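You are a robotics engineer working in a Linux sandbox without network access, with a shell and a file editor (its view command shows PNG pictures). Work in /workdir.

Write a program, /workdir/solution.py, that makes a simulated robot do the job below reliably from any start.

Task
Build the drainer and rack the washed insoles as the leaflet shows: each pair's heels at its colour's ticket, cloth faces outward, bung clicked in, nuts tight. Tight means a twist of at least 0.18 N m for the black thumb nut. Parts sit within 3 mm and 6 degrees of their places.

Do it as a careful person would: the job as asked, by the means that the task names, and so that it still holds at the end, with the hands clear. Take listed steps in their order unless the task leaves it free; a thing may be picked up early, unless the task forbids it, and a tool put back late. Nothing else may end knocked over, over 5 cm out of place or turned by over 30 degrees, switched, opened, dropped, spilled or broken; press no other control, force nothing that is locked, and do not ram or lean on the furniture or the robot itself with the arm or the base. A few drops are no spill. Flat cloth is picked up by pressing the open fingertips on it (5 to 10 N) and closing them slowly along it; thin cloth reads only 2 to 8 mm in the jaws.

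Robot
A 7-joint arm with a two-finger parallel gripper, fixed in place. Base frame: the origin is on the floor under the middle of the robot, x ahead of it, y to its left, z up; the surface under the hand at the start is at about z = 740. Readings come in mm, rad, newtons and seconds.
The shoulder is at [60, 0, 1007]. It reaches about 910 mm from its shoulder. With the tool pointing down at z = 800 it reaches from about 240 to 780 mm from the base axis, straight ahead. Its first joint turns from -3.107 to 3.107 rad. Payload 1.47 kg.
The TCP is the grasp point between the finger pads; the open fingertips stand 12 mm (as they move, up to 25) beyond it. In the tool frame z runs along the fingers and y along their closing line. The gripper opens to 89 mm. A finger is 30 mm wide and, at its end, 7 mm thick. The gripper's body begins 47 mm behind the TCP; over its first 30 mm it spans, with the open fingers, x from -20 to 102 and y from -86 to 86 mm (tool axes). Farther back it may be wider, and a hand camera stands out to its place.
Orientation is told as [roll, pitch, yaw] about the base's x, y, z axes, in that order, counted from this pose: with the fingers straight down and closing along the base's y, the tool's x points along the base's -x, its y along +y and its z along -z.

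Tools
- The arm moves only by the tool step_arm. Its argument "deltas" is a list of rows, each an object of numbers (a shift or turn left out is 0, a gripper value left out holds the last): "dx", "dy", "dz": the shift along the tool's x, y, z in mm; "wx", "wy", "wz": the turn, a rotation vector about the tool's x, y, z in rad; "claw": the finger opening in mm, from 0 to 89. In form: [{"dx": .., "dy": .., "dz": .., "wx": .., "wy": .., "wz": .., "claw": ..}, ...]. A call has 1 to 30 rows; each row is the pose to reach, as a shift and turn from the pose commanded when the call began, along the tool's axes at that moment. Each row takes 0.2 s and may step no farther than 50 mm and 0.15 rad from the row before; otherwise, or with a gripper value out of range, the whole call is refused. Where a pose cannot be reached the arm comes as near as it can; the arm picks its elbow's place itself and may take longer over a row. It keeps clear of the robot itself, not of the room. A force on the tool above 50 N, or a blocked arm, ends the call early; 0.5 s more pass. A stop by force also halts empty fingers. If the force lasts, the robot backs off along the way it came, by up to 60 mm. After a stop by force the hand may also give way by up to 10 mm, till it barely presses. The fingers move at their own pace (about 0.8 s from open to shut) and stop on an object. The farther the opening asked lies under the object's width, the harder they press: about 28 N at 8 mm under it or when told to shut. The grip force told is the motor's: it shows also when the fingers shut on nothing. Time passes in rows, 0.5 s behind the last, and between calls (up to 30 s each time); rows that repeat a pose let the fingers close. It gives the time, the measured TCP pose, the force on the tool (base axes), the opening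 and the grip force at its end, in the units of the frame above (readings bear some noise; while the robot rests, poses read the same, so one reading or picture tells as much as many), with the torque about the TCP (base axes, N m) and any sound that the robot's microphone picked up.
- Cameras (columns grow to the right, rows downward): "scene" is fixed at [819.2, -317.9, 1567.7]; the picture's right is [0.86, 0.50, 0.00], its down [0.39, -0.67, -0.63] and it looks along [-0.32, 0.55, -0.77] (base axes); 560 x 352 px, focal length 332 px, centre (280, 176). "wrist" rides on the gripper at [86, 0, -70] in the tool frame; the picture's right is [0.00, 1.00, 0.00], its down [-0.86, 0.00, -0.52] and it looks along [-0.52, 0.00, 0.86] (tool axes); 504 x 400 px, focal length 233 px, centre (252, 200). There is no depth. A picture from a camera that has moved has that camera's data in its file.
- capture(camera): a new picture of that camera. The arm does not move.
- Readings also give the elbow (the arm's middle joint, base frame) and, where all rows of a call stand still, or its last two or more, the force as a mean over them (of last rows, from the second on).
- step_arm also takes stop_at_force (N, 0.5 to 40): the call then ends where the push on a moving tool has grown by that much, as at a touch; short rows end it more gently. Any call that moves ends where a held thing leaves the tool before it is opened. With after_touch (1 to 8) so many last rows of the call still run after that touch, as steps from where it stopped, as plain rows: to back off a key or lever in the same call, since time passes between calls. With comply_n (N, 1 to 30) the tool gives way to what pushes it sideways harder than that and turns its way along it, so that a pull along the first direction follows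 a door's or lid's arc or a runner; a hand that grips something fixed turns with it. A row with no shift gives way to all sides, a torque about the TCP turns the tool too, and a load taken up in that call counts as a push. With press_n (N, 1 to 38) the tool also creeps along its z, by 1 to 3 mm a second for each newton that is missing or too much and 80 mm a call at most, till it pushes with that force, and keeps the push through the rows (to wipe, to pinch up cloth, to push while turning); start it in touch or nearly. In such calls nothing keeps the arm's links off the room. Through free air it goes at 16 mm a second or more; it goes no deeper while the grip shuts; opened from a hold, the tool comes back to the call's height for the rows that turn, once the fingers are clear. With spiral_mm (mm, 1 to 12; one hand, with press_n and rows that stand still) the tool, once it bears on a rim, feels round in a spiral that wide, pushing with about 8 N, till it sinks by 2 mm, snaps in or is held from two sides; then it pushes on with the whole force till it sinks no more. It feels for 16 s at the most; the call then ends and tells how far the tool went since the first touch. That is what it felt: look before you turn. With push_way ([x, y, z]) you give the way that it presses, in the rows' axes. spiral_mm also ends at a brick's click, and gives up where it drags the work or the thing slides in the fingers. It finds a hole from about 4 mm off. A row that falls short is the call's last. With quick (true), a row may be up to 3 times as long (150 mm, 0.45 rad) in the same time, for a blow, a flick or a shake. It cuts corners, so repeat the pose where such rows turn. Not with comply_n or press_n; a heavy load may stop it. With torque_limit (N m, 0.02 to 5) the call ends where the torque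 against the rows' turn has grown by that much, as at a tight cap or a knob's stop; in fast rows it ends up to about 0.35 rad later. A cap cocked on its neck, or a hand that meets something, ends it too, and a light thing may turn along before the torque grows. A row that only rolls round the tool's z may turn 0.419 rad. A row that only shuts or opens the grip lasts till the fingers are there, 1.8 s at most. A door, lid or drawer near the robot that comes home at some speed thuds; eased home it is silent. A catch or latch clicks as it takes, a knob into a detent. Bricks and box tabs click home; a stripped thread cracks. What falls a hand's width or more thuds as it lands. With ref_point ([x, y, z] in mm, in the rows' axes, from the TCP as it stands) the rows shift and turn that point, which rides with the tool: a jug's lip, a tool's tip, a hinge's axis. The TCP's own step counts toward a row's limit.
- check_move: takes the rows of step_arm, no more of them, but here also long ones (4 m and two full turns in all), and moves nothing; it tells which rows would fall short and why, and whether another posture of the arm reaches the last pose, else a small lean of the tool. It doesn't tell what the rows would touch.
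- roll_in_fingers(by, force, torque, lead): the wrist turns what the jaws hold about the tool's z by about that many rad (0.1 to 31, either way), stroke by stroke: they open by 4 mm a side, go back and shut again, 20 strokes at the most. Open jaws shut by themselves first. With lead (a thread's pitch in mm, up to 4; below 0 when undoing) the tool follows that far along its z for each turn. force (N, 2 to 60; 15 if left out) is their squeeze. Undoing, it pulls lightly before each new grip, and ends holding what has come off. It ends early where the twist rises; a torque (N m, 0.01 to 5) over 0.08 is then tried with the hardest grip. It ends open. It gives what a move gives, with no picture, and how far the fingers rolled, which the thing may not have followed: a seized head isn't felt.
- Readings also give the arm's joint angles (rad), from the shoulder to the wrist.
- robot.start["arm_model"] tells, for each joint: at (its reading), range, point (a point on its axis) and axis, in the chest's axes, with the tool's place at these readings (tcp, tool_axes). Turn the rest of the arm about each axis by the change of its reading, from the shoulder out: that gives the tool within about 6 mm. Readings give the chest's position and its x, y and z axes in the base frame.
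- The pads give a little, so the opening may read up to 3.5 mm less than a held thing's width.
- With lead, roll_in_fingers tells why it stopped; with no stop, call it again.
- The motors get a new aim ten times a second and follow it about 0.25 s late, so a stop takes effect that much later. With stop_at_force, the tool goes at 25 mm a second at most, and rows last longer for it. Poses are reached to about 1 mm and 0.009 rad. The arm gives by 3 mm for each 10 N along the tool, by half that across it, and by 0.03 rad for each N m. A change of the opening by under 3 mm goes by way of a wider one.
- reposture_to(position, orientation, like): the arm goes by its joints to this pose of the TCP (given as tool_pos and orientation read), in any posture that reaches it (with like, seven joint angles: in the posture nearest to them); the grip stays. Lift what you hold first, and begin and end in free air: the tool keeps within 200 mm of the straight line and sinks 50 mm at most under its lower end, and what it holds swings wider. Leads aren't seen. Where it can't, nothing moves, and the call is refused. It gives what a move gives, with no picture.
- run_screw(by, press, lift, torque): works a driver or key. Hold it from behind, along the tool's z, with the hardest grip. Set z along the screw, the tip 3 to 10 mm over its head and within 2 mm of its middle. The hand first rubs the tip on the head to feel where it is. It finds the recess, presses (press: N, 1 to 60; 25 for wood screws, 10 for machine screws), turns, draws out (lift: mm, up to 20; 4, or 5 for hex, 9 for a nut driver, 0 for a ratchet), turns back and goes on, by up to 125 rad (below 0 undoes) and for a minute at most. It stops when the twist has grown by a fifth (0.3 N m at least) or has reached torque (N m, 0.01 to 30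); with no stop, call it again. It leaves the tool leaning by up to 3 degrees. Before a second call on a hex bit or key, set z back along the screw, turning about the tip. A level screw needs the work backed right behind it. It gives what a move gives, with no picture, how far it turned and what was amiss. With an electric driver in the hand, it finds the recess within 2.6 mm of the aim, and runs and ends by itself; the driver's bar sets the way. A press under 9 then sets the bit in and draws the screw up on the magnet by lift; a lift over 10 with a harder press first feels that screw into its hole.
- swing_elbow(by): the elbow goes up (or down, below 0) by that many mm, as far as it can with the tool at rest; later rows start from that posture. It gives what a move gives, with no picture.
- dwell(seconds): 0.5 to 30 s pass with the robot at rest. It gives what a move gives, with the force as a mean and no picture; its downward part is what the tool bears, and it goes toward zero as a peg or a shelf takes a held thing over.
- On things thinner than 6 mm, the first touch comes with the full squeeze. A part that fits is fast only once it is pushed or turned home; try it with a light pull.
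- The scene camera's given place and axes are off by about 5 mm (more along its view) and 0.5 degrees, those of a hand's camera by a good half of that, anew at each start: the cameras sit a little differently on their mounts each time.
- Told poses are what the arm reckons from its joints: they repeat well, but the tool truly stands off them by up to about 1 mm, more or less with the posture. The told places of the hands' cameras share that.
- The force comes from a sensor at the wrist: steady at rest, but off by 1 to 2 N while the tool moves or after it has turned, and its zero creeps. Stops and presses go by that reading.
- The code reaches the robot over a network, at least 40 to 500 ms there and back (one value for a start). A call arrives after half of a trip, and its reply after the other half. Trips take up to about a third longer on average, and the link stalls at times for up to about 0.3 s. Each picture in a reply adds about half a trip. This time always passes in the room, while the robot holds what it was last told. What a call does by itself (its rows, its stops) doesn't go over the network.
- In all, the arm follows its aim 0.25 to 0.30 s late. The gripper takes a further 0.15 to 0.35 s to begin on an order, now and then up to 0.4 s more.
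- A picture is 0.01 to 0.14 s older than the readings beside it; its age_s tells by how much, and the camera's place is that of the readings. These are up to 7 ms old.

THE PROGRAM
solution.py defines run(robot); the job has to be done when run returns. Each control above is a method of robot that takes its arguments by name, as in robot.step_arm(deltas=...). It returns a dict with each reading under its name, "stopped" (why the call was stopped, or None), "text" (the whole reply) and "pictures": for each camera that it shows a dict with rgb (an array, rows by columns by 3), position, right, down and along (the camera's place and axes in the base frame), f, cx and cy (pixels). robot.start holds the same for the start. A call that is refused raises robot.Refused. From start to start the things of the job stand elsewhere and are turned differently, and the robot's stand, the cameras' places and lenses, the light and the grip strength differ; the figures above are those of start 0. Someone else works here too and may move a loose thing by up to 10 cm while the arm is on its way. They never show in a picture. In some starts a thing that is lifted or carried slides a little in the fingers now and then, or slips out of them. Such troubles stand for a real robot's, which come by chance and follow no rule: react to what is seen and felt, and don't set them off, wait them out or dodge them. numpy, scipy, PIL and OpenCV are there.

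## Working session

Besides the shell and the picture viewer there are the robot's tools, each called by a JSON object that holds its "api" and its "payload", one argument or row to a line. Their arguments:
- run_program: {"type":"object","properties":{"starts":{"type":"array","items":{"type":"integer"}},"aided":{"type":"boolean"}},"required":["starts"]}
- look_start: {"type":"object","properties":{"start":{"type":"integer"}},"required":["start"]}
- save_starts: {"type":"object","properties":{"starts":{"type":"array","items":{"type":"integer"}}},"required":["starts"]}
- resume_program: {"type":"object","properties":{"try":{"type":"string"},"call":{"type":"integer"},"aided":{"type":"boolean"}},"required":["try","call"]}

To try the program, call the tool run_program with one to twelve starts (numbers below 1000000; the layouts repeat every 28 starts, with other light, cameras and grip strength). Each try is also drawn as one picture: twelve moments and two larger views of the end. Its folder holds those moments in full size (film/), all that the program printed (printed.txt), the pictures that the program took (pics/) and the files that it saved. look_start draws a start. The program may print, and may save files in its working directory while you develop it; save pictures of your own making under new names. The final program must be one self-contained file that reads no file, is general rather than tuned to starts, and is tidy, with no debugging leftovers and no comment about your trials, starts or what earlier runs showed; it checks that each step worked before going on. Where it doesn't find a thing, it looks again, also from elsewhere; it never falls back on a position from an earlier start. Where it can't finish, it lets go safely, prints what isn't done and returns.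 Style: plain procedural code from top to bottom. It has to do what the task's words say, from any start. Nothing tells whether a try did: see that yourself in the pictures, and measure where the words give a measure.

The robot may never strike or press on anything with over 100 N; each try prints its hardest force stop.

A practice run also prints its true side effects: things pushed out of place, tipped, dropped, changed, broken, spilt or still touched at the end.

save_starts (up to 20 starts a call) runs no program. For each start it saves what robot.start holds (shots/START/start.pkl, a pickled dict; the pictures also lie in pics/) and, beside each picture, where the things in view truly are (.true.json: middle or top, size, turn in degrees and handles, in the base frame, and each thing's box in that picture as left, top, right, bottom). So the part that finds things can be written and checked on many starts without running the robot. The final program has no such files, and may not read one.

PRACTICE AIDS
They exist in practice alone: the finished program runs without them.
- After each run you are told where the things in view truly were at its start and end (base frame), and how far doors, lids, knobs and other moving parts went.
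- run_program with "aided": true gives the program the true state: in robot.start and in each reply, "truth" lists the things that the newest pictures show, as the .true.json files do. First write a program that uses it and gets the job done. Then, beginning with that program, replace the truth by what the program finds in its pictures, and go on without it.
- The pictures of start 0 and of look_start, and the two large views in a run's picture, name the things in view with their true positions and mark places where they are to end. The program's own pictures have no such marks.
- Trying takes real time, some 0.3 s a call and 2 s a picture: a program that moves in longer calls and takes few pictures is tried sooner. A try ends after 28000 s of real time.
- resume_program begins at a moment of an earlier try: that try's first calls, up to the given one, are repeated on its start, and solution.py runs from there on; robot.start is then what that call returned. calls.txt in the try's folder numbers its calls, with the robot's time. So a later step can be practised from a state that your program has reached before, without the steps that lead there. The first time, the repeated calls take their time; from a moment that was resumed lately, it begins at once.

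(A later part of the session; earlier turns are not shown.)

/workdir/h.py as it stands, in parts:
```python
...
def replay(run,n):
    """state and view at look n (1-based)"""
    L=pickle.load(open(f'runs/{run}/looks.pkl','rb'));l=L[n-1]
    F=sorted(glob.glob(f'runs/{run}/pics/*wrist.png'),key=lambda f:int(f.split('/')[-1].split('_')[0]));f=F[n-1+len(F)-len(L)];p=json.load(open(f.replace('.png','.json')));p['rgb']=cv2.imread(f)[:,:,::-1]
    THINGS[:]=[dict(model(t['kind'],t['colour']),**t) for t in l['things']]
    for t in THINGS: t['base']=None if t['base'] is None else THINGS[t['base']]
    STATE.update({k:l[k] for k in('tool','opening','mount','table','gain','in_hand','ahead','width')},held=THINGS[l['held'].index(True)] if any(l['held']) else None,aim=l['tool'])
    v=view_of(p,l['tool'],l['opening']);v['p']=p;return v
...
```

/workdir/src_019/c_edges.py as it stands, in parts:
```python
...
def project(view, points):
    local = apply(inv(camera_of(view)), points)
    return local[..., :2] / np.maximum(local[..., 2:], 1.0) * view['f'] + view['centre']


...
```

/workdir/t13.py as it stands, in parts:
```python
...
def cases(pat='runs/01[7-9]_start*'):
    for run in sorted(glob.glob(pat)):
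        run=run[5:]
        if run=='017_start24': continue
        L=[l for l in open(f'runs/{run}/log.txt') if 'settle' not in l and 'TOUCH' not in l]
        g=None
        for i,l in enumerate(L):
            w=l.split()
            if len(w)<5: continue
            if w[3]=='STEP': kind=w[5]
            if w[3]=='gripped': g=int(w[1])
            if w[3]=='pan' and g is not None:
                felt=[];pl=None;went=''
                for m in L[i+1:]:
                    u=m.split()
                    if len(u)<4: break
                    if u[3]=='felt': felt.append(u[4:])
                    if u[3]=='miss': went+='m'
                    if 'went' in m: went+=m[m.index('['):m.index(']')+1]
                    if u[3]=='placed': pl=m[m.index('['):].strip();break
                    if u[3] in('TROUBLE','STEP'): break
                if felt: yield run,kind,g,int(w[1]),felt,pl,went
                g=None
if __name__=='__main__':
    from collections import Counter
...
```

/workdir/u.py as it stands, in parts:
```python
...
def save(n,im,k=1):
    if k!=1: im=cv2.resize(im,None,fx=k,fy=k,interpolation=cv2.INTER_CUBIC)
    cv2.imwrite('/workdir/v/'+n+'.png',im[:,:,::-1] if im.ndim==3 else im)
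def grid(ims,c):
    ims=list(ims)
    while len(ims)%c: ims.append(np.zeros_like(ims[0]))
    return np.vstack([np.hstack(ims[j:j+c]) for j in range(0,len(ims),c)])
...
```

{"api": "run_program", "payload": {
  "starts": [104,109,112,113,114,117,120,121],
  "aided": true
}}

```text
start 104: the program ran to its end; ended at 1207 s after 782 calls; force stops 0; side effects: none; picture: runs/020_start104/film.png
truly, at the start (base frame, mm): drainer pan middle [331.0, 394.0, 824.0], turned -44.0 degrees; slotted comb middle [511.0, 258.0, 764.0], turned -131.0 degrees; slotted comb middle [490.0, 519.0, 764.0], turned 126.0 degrees; washed grey insole middle [174.0, 656.0, 792.0], turned -28.0 degrees; washed grey insole middle [100.0, 696.0, 792.0], turned -28.0 degrees; grey ticket middle [461.0, 74.0, 764.0], turned -38.0 degrees; washed blue insole middle [223.0, 629.0, 791.0], turned -28.0 degrees; washed blue insole middle [51.0, 723.0, 791.0], turned -28.0 degrees; blue ticket middle [392.0, 128.0, 764.0], turned -38.0 degrees; washed orange insole middle [124.0, 683.0, 789.0], turned -28.0 degrees; washed orange insole middle [198.0, 642.0, 789.0], turned -28.0 degrees; orange ticket middle [496.0, 47.0, 764.0], turned -38.0 degrees; washed purple insole middle [75.0, 709.0, 788.0], turned -28.0 degrees; washed purple insole middle [149.0, 669.0, 788.0], turned -28.0 degrees; purple ticket middle [427.0, 101.0, 764.0], turned -38.0 degrees; carrying handle middle [570.0, 247.0, 746.0], turned 44.0 degrees
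truly, at the end (base frame, mm): drainer pan middle [331.0, 394.0, 824.0], turned -44.0 degrees; slotted comb middle [372.0, 437.0, 772.0], turned -44.0 degrees; slotted comb middle [289.0, 349.0, 772.0], turned 136.0 degrees; washed grey insole middle [270.0, 472.0, 806.0], turned -44.0 degrees; washed grey insole middle [291.0, 453.0, 806.0], turned -44.0 degrees; grey ticket middle [179.0, 356.0, 770.0], turned 136.0 degrees; washed blue insole middle [311.0, 434.0, 805.0], turned -44.0 degrees; washed blue insole middle [331.0, 414.0, 805.0], turned -43.0 degrees; blue ticket middle [219.0, 318.0, 770.0], turned 136.0 degrees; washed orange insole middle [351.0, 394.0, 803.0], turned -44.0 degrees; washed orange insole middle [372.0, 375.0, 803.0], turned -44.0 degrees; orange ticket middle [260.0, 279.0, 770.0], turned 136.0 degrees; washed purple insole middle [226.0, 693.0, 781.0], turned -119.0 degrees; washed purple insole middle [411.0, 333.0, 802.0], turned -44.0 degrees; purple ticket middle [300.0, 240.0, 770.0], turned -44.0 degrees; carrying handle middle [582.0, 443.0, 746.0], turned 110.0 degrees
Trouble with the white comb: it slipped out of the fingers.
The grey insole does not sit right yet.
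The drainer is built and the insoles are racked.

start 109: the program ran to its end; ended at 497 s after 363 calls; force stops 0; side effects: none; picture: runs/020_start109/film.png
truly, at the start (base frame, mm): drainer pan middle [359.0, 438.0, 824.0], turned -42.0 degrees; slotted comb middle [497.0, 289.0, 764.0], turned 41.0 degrees; slotted comb middle [409.0, 86.0, 764.0], turned 137.0 degrees; washed grey insole middle [162.0, 652.0, 792.0], turned -42.0 degrees; washed grey insole middle [99.0, 708.0, 792.0], turned -42.0 degrees; grey ticket middle [451.0, 108.0, 764.0], turned -45.0 degrees; washed blue insole middle [204.0, 615.0, 791.0], turned -42.0 degrees; washed blue insole middle [58.0, 745.0, 791.0], turned -42.0 degrees; blue ticket middle [389.0, 171.0, 764.0], turned -45.0 degrees; washed orange insole middle [120.0, 689.0, 789.0], turned -42.0 degrees; washed orange insole middle [183.0, 633.0, 789.0], turned -42.0 degrees; orange ticket middle [482.0, 77.0, 764.0], turned -45.0 degrees; washed purple insole middle [79.0, 727.0, 788.0], turned -42.0 degrees; washed purple insole middle [141.0, 671.0, 788.0], turned -42.0 degrees; purple ticket middle [420.0, 140.0, 764.0], turned -45.0 degrees; carrying handle middle [589.0, 278.0, 746.0], turned 52.0 degrees
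truly, at the end (base frame, mm): drainer pan middle [359.0, 438.0, 824.0], turned -42.0 degrees; slotted comb middle [514.0, 395.0, 784.0], turned 75.0 degrees; slotted comb middle [392.0, 69.0, 747.0], turned 140.0 degrees; washed grey insole middle [162.0, 652.0, 792.0], turned -42.0 degrees; washed grey insole middle [99.0, 708.0, 792.0], turned -42.0 degrees; grey ticket middle [421.0, 209.0, 743.0], turned -136.0 degrees; washed blue insole middle [204.0, 615.0, 791.0], turned -42.0 degrees; washed blue insole middle [58.0, 745.0, 791.0], turned -42.0 degrees; blue ticket middle [383.0, 190.0, 774.0], turned -30.0 degrees; washed orange insole middle [120.0, 689.0, 789.0], turned -42.0 degrees; washed orange insole middle [183.0, 633.0, 789.0], turned -42.0 degrees; orange ticket middle [456.0, 135.0, 754.0], turned -17.0 degrees; washed purple insole middle [79.0, 727.0, 788.0], turned -42.0 degrees; washed purple insole middle [141.0, 671.0, 788.0], turned -42.0 degrees; purple ticket middle [441.0, 170.0, 743.0], turned -45.0 degrees; carrying handle middle [589.0, 278.0, 746.0], turned 52.0 degrees
Not done: grey insole, grey insole, blue insole, blue insole, orange insole, orange insole, purple insole, purple insole, black post, black post, teal handle, black nut, black nut.

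start 112: the program ran to its end; ended at 511 s after 348 calls; force stops 0; side effects: none; picture: runs/020_start112/film.png
truly, at the start (base frame, mm): drainer pan middle [506.0, 375.0, 824.0], turned 44.0 degrees; slotted comb middle [704.0, 305.0, 764.0], turned -127.0 degrees; slotted comb middle [698.0, 207.0, 764.0], turned 45.0 degrees; washed grey insole middle [217.0, 515.0, 792.0], turned -31.0 degrees; washed grey insole middle [145.0, 558.0, 792.0], turned -31.0 degrees; grey ticket middle [525.0, -5.0, 764.0], turned -46.0 degrees; washed blue insole middle [265.0, 486.0, 791.0], turned -31.0 degrees; washed blue insole middle [97.0, 587.0, 791.0], turned -31.0 degrees; blue ticket middle [463.0, 58.0, 764.0], turned -46.0 degrees; washed orange insole middle [169.0, 544.0, 789.0], turned -31.0 degrees; washed orange insole middle [241.0, 500.0, 789.0], turned -31.0 degrees; orange ticket middle [556.0, -36.0, 764.0], turned -46.0 degrees; washed purple insole middle [121.0, 573.0, 788.0], turned -31.0 degrees; washed purple insole middle [193.0, 529.0, 788.0], turned -31.0 degrees; purple ticket middle [494.0, 27.0, 764.0], turned -46.0 degrees; carrying handle middle [692.0, 131.0, 746.0], turned 46.0 degrees
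truly, at the end (base frame, mm): drainer pan middle [506.0, 375.0, 824.0], turned 44.0 degrees; slotted comb middle [643.0, 325.0, 786.0], turned -130.0 degrees; slotted comb middle [640.0, 365.0, 780.0], turned 45.0 degrees; washed grey insole middle [217.0, 515.0, 792.0], turned -31.0 degrees; washed grey insole middle [145.0, 558.0, 792.0], turned -31.0 degrees; grey ticket middle [537.0, 221.0, 770.0], turned 44.0 degrees; washed blue insole middle [265.0, 486.0, 791.0], turned -31.0 degrees; washed blue insole middle [97.0, 587.0, 791.0], turned -31.0 degrees; blue ticket middle [423.0, 120.0, 760.0], turned -99.0 degrees; washed orange insole middle [169.0, 544.0, 789.0], turned -31.0 degrees; washed orange insole middle [241.0, 500.0, 789.0], turned -31.0 degrees; washed purple insole middle [121.0, 573.0, 788.0], turned -31.0 degrees; washed purple insole middle [193.0, 529.0, 788.0], turned -31.0 degrees; purple ticket middle [562.0, 122.0, 760.0], turned -163.0 degrees; carrying handle middle [692.0, 131.0, 746.0], turned 46.0 degrees; handle post middle [811.0, 115.0, 817.0], turned -23.0 degrees
Not done: grey insole, grey insole, blue insole, blue insole, orange insole, orange insole, purple insole, purple insole, black post, black post, teal handle, black nut, black nut.

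start 113: the program ran to its end; ended at 982 s after 633 calls; force stops 0; side effects: none; picture: runs/020_start113/film.png
truly, at the start (base frame, mm): drainer pan middle [483.0, -4.0, 824.0], turned -90.0 degrees; slotted comb middle [512.0, -204.0, 764.0], turned 4.0 degrees; slotted comb middle [509.0, -270.0, 764.0], turned 14.0 degrees; washed grey insole middle [524.0, 273.0, 792.0], turned -86.0 degrees; washed grey insole middle [518.0, 357.0, 792.0], turned -86.0 degrees; grey ticket middle [316.0, -311.0, 764.0], turned -90.0 degrees; washed blue insole middle [527.0, 217.0, 791.0], turned -86.0 degrees; washed blue insole middle [515.0, 413.0, 791.0], turned -86.0 degrees; blue ticket middle [316.0, -223.0, 764.0], turned -90.0 degrees; washed orange insole middle [520.0, 329.0, 789.0], turned -86.0 degrees; washed orange insole middle [525.0, 245.0, 789.0], turned -86.0 degrees; orange ticket middle [317.0, -355.0, 764.0], turned -90.0 degrees; washed purple insole middle [516.0, 385.0, 788.0], turned -86.0 degrees; washed purple insole middle [522.0, 301.0, 788.0], turned -86.0 degrees; purple ticket middle [316.0, -267.0, 764.0], turned -90.0 degrees; carrying handle middle [676.0, -412.0, 746.0], turned -93.0 degrees
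truly, at the end (base frame, mm): drainer pan middle [483.0, -4.0, 824.0], turned -90.0 degrees; slotted comb middle [543.0, -4.0, 772.0], turned -89.0 degrees; slotted comb middle [423.0, -5.0, 772.0], turned -90.0 degrees; washed grey insole middle [498.0, 93.0, 806.0], turned -90.0 degrees; washed grey insole middle [498.0, 66.0, 806.0], turned -90.0 degrees; grey ticket middle [350.0, 79.0, 770.0], turned 90.0 degrees; washed blue insole middle [499.0, 38.0, 805.0], turned -90.0 degrees; washed blue insole middle [498.0, 9.0, 805.0], turned -90.0 degrees; blue ticket middle [352.0, 23.0, 770.0], turned 90.0 degrees; washed orange insole middle [498.0, -18.0, 803.0], turned -90.0 degrees; washed orange insole middle [499.0, -46.0, 803.0], turned -90.0 degrees; orange ticket middle [351.0, -34.0, 770.0], turned -90.0 degrees; washed purple insole middle [540.0, 320.0, 799.0], turned -82.0 degrees; washed purple insole middle [521.0, 296.0, 788.0], turned -87.0 degrees; purple ticket middle [352.0, -90.0, 770.0], turned -90.0 degrees; carrying handle middle [676.0, -412.0, 746.0], turned -93.0 degrees
Trouble with the purple insole: the fingers met something.
Trouble with the purple insole: the fingers met something.
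Trouble with the purple insole: the fingers met something.
Trouble with the purple insole: the fingers met something.
Trouble with the purple insole: the fingers met something.
Trouble with the purple insole: the fingers met something.
Trouble with the purple insole: the fingers met something.
Trouble with the purple insole: the fingers met something.
Trouble with the purple insole: the fingers met something.
Trouble with the purple insole: the fingers met something.
Not done: purple insole, black post, black post, teal handle, black nut, black nut.

start 114: the program ran to its end; ended at 1309 s after 724 calls; force stops 0; side effects: none; picture: runs/020_start114/film.png
truly, at the start (base frame, mm): drainer pan middle [264.0, 413.0, 824.0], turned -45.0 degrees; slotted comb middle [434.0, 303.0, 764.0], turned 51.0 degrees; slotted comb middle [496.0, 242.0, 764.0], turned 58.0 degrees; washed grey insole middle [76.0, 661.0, 792.0], turned -29.0 degrees; washed grey insole middle [3.0, 702.0, 792.0], turned -29.0 degrees; grey ticket middle [409.0, 92.0, 764.0], turned -47.0 degrees; washed blue insole middle [125.0, 633.0, 791.0], turned -29.0 degrees; washed blue insole middle [-46.0, 729.0, 791.0], turned -29.0 degrees; blue ticket middle [349.0, 156.0, 764.0], turned -47.0 degrees; washed orange insole middle [27.0, 688.0, 789.0], turned -29.0 degrees; washed orange insole middle [101.0, 647.0, 789.0], turned -29.0 degrees; orange ticket middle [439.0, 60.0, 764.0], turned -47.0 degrees; washed purple insole middle [-21.0, 715.0, 788.0], turned -29.0 degrees; washed purple insole middle [52.0, 674.0, 788.0], turned -29.0 degrees; purple ticket middle [379.0, 124.0, 764.0], turned -47.0 degrees; carrying handle middle [609.0, 436.0, 746.0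], turned -41.0 degrees
truly, at the end (base frame, mm): drainer pan middle [264.0, 413.0, 824.0], turned -45.0 degrees; slotted comb middle [221.0, 370.0, 772.0], turned 135.0 degrees; slotted comb middle [306.0, 455.0, 772.0], turned 135.0 degrees; washed grey insole middle [205.0, 492.0, 806.0], turned -45.0 degrees; washed grey insole middle [225.0, 474.0, 806.0], turned -45.0 degrees; grey ticket middle [110.0, 380.0, 770.0], turned 135.0 degrees; washed blue insole middle [244.0, 453.0, 805.0], turned -45.0 degrees; washed blue insole middle [265.0, 435.0, 805.0], turned -45.0 degrees; blue ticket middle [151.0, 340.0, 770.0], turned 135.0 degrees; washed orange insole middle [284.0, 414.0, 803.0], turned -45.0 degrees; washed orange insole middle [304.0, 393.0, 803.0], turned -45.0 degrees; orange ticket middle [191.0, 300.0, 770.0], turned 135.0 degrees; washed purple insole middle [336.0, 386.0, 802.0], turned -44.0 degrees; washed purple insole middle [342.0, 354.0, 802.0], turned -45.0 degrees; purple ticket middle [229.0, 260.0, 770.0], turned 135.0 degrees; carrying handle middle [458.0, 499.0, 759.0], turned 93.0 degrees
The drainer is built and the insoles are racked.

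start 117: the program ran to its end; ended at 1144 s after 689 calls; force stops 0; side effects: none; picture: runs/020_start117/film.png
truly, at the start (base frame, mm): drainer pan middle [411.0, 350.0, 824.0], turned -44.0 degrees; slotted comb middle [602.0, 256.0, 764.0], turned 49.0 degrees; slotted comb middle [641.0, 221.0, 764.0], turned 42.0 degrees; washed grey insole middle [180.0, 524.0, 792.0], turned -59.0 degrees; washed grey insole middle [136.0, 595.0, 792.0], turned -59.0 degrees; grey ticket middle [500.0, 43.0, 764.0], turned -57.0 degrees; washed blue insole middle [209.0, 476.0, 791.0], turned -59.0 degrees; washed blue insole middle [107.0, 643.0, 791.0], turned -59.0 degrees; blue ticket middle [452.0, 117.0, 764.0], turned -57.0 degrees; washed orange insole middle [151.0, 571.0, 789.0], turned -59.0 degrees; washed orange insole middle [195.0, 500.0, 789.0], turned -59.0 degrees; orange ticket middle [524.0, 6.0, 764.0], turned -57.0 degrees; washed purple insole middle [122.0, 619.0, 788.0], turned -59.0 degrees; washed purple insole middle [166.0, 548.0, 788.0], turned -59.0 degrees; purple ticket middle [476.0, 80.0, 764.0], turned -57.0 degrees; carrying handle middle [725.0, 242.0, 746.0], turned 44.0 degrees
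truly, at the end (base frame, mm): drainer pan middle [411.0, 350.0, 824.0], turned -44.0 degrees; slotted comb middle [369.0, 307.0, 772.0], turned 136.0 degrees; slotted comb middle [453.0, 392.0, 772.0], turned -44.0 degrees; washed grey insole middle [351.0, 429.0, 806.0], turned -44.0 degrees; washed grey insole middle [371.0, 410.0, 806.0], turned -44.0 degrees; grey ticket middle [259.0, 315.0, 770.0], turned 136.0 degrees; washed blue insole middle [392.0, 391.0, 805.0], turned -44.0 degrees; washed blue insole middle [412.0, 372.0, 805.0], turned -45.0 degrees; blue ticket middle [298.0, 276.0, 770.0], turned 136.0 degrees; washed orange insole middle [431.0, 351.0, 803.0], turned -45.0 degrees; washed orange insole middle [452.0, 332.0, 803.0], turned -45.0 degrees; orange ticket middle [338.0, 237.0, 770.0], turned -45.0 degrees; washed purple insole middle [292.0, 522.0, 808.0], turned -62.0 degrees; washed purple insole middle [491.0, 292.0, 802.0], turned -44.0 degrees; purple ticket middle [379.0, 198.0, 770.0], turned -45.0 degrees; carrying handle middle [429.0, 321.0, 836.0], turned -32.0 degrees
The drainer is built and the insoles are racked.

start 120: the program ran to its end; ended at 571 s after 441 calls; force stops 0; side effects: none; picture: runs/020_start120/film.png
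truly, at the start (base frame, mm): drainer pan middle [514.0, -51.0, 824.0], turned -9.0 degrees; slotted comb middle [563.0, -251.0, 764.0], turned -3.0 degrees; slotted comb middle [575.0, -296.0, 764.0], turned -3.0 degrees; washed grey insole middle [461.0, 251.0, 792.0], turned -91.0 degrees; washed grey insole middle [463.0, 335.0, 792.0], turned -91.0 degrees; grey ticket middle [346.0, -348.0, 764.0], turned -91.0 degrees; washed blue insole middle [460.0, 195.0, 791.0], turned -91.0 degrees; washed blue insole middle [464.0, 391.0, 791.0], turned -91.0 degrees; blue ticket middle [347.0, -260.0, 764.0], turned -91.0 degrees; washed orange insole middle [462.0, 307.0, 789.0], turned -91.0 degrees; washed orange insole middle [460.0, 223.0, 789.0], turned -91.0 degrees; orange ticket middle [345.0, -392.0, 764.0], turned -91.0 degrees; washed purple insole middle [464.0, 363.0, 788.0], turned -91.0 degrees; washed purple insole middle [462.0, 279.0, 788.0], turned -91.0 degrees; purple ticket middle [347.0, -304.0, 764.0], turned -91.0 degrees; carrying handle middle [541.0, -354.0, 746.0], turned 2.0 degrees
truly, at the end (base frame, mm): drainer pan middle [514.0, -51.0, 824.0], turned -9.0 degrees; slotted comb middle [512.0, -154.0, 763.0], turned -10.0 degrees; slotted comb middle [531.0, -11.0, 772.0], turned -14.0 degrees; washed grey insole middle [466.0, 250.0, 792.0], turned -92.0 degrees; washed grey insole middle [463.0, 335.0, 792.0], turned -91.0 degrees; grey ticket middle [309.0, -248.0, 743.0], turned -109.0 degrees; washed blue insole middle [460.0, 195.0, 791.0], turned -91.0 degrees; washed blue insole middle [464.0, 391.0, 791.0], turned -91.0 degrees; blue ticket middle [347.0, -260.0, 764.0], turned -91.0 degrees; washed orange insole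 middle [462.0, 307.0, 789.0], turned -91.0 degrees; washed orange insole middle [460.0, 223.0, 789.0], turned -91.0 degrees; orange ticket middle [345.0, -392.0, 764.0], turned -91.0 degrees; washed purple insole middle [464.0, 363.0, 788.0], turned -91.0 degrees; washed purple insole middle [462.0, 279.0, 788.0], turned -91.0 degrees; carrying handle middle [556.0, -127.0, 770.0], turned -19.0 degrees; handle post middle [429.0, -58.0, 815.0], turned -73.0 degrees
The drainer is built and the insoles are racked.

start 121: the program ran to its end; ended at 664 s after 452 calls; force stops 0; side effects: none; picture: runs/020_start121/film.png
truly, at the start (base frame, mm): drainer pan middle [399.0, 325.0, 824.0], turned -42.0 degrees; slotted comb middle [581.0, 217.0, 764.0], turned 47.0 degrees; slotted comb middle [596.0, 173.0, 764.0], turned 45.0 degrees; washed grey insole middle [208.0, 587.0, 792.0], turned -16.0 degrees; washed grey insole middle [127.0, 611.0, 792.0], turned -16.0 degrees; grey ticket middle [527.0, 7.0, 764.0], turned -43.0 degrees; washed blue insole middle [262.0, 571.0, 791.0], turned -16.0 degrees; washed blue insole middle [74.0, 627.0, 791.0], turned -16.0 degrees; blue ticket middle [463.0, 67.0, 764.0], turned -43.0 degrees; washed orange insole middle [154.0, 603.0, 789.0], turned -16.0 degrees; washed orange insole middle [235.0, 579.0, 789.0], turned -16.0 degrees; orange ticket middle [559.0, -23.0, 764.0], turned -43.0 degrees; washed purple insole middle [101.0, 619.0, 788.0], turned -16.0 degrees; washed purple insole middle [181.0, 595.0, 788.0], turned -16.0 degrees; purple ticket middle [495.0, 37.0, 764.0], turned -43.0 degrees; carrying handle middle [676.0, 196.0, 746.0], turned 46.0 degrees
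truly, at the end (base frame, mm): drainer pan middle [399.0, 325.0, 824.0], turned -42.0 degrees; slotted comb middle [525.0, 204.0, 764.0], turned 26.0 degrees; slotted comb middle [590.0, 409.0, 759.0], turned -22.0 degrees; washed grey insole middle [273.0, 538.0, 846.0], turned -14.0 degrees; washed grey insole middle [127.0, 611.0, 792.0], turned -16.0 degrees; grey ticket middle [296.0, 290.0, 751.0], turned 142.0 degrees; washed blue insole middle [264.0, 570.0, 791.0], turned -16.0 degrees; washed blue insole middle [74.0, 627.0, 791.0], turned -16.0 degrees; blue ticket middle [463.0, 67.0, 764.0], turned -43.0 degrees; washed orange insole middle [154.0, 603.0, 789.0], turned -16.0 degrees; washed orange insole middle [235.0, 579.0, 789.0], turned -17.0 degrees; orange ticket middle [559.0, -24.0, 764.0], turned -43.0 degrees; washed purple insole middle [101.0, 619.0, 788.0], turned -16.0 degrees; washed purple insole middle [181.0, 595.0, 788.0], turned -16.0 degrees; purple ticket middle [495.0, 37.0, 764.0], turned -43.0 degrees; carrying handle middle [673.0, 192.0, 746.0], turned 48.0 degrees
The drainer is built and the insoles are racked.
```

```bash
cd /workdir && cat > drops.py <<'E'
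exec(open('h.py').read())
def drops(pat='runs/020_start*'):
    out=[]
    for run in sorted(glob.glob(pat)):
        L=open(f'{run}/log.txt').read().split('\n')
        for i,l in enumerate(L):
            w=l.split()
            if len(w)>5 and w[3]=='DROP':
                t=None
                for m in L[i+1:]:
                    if ' TRUE' in m: t=eval(m[m.index('{'):])
                    if 'STEP' in m: break
                out.append(dict(run=run[5:],n=int(w[1]),i=int(w[4]),colour=w[5],kind=w[6],t=t,c=np.array(eval(re.sub(r'(?<=[\d.])\s+(?=[-\d])',',',l[l.index('['):])))))
    return out
if __name__=='__main__':
    ims=[]
    for k,d in enumerate(drops()):
        t=d['t'];print(k,d['run'][9:],d['colour'],d['kind'],int(d['c'][2]-740),t and (np.int32(t['centre']-d['c'])[:2],t['centre'][2]-740,t['tilt']))
        v=replay(d['run'],d['n']+1);c=project(v,t['centre'] if t else (*d['c'][:2],760));r=60 if t and d['kind'] in('ticket','nut','bung') else 150
        im=cv2.resize(cv2.getRectSubPix(np.ascontiguousarray(v['p']['rgb']),(2*r,2*r),tuple(map(float,c))),(250,250),interpolation=cv2.INTER_CUBIC);cv2.putText(im,f"{k} {d['colour']} {d['kind']}",(3,13),0,.5,(255,0,0),1);ims.append(im)
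    save('a',grid(ims[:24],6));save('b',grid(ims[24:],6))
E
python drops.py | paste - -; grep -h "settle carried" runs/020*/log.txt | python -c "
import sys,numpy as np
A=np.array([[float(x) for x in l[l.index('[')+1:l.index(']')].split()] for l in sys.stdin]);print(len(A),abs(A).max(0),np.percentile(abs(A),90,axis=0))"
```

```text
0 104 purple insole 155 (array([-22,  16], dtype=int32), 41.0, 90)	1 104 teal handle 130 (array([72, 58], dtype=int32), 6.0, 0)
2 104 black nut 134 None	3 104 black nut 89 None
4 109 red bung 50 None	5 109 white comb 151 (array([ 0, 16], dtype=int32), 44.0, 0)
6 109 white comb 94 (array([-15, -17], dtype=int32), 7.0, 90)	7 109 grey ticket 90 (array([14, 53], dtype=int32), 3.0, 90)
8 109 blue ticket 80 (array([-2,  9], dtype=int32), 34.0, 0)	9 109 orange ticket 84 (array([-3,  0], dtype=int32), 14.0, 66)
10 109 purple ticket 80 (array([21, 30], dtype=int32), 3.0, 90)	11 112 red bung 80 None
12 112 white comb 109 (array([-16,   8], dtype=int32), 40.0, 4)	13 112 white comb 103 (array([-22,   3], dtype=int32), 46.0, 0)
14 112 grey ticket 109 (array([0, 0], dtype=int32), 30.0, 0)	15 112 blue ticket 59 (array([-8,  8], dtype=int32), 20.0, 0)
16 112 orange ticket 86 (array([-30,   8], dtype=int32), 20.0, 0)	17 112 purple ticket 60 (array([2, 7], dtype=int32), 20.0, 0)
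18 113 purple insole 105 (array([ 14, -54], dtype=int32), 59.0, 51)	19 114 purple insole 168 (array([0, 0], dtype=int32), 62.0, 0)
20 114 teal handle 199 (array([57, 33], dtype=int32), 19.0, 7)	21 114 black nut 134 None
22 114 black nut 49 None	23 117 purple insole 154 (array([ 27, -30], dtype=int32), 68.0, 16)
24 117 teal handle 193 (array([-51, -33], dtype=int32), 96.0, 93)	25 117 black nut 135 None
26 117 black nut 160 None	27 120 white comb 219 (array([-13,  21], dtype=int32), 32.0, 0)
28 120 white comb 79 (array([-14,  -5], dtype=int32), 23.0, 70)	29 120 grey ticket 84 (array([-98, -68], dtype=int32), 3.0, 90)
30 120 grey insole 153 (array([4, 0], dtype=int32), 52.0, 0)	31 120 black post 147 (array([-5,  6], dtype=int32), 75.0, 0)
32 120 black post 147 (array([ 87, 135], dtype=int32), 9.0, 90)	33 120 teal handle 59 (array([ 2, 34], dtype=int32), 30.0, 167)
34 120 black nut 174 None	35 120 black nut 89 (array([ 0, 57], dtype=int32), 6.0, 0)
36 121 white comb 79 (array([-20,  46], dtype=int32), 19.0, 100)	37 121 white comb 219 (array([ -9, -19], dtype=int32), 24.0, 75)
38 121 grey ticket 69 (array([20, 16], dtype=int32), 11.0, 90)	39 121 grey insole 164 (array([ 49, -36], dtype=int32), 106.0, 41)
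40 121 black post 147 (array([-38,  21], dtype=int32), 75.0, 0)	41 121 black post 147 (array([-21,  14], dtype=int32), 67.0, 0)
42 121 teal handle 85 (array([-2, -4], dtype=int32), 6.0, 0)	43 121 black nut 106 None
44 121 black nut 48 None	
63 [0.64 0.08 0.66 0.03 0.31 0.12 0.21] [0.398 0.018 0.418 0.008 0.13  0.01  0.098]
```

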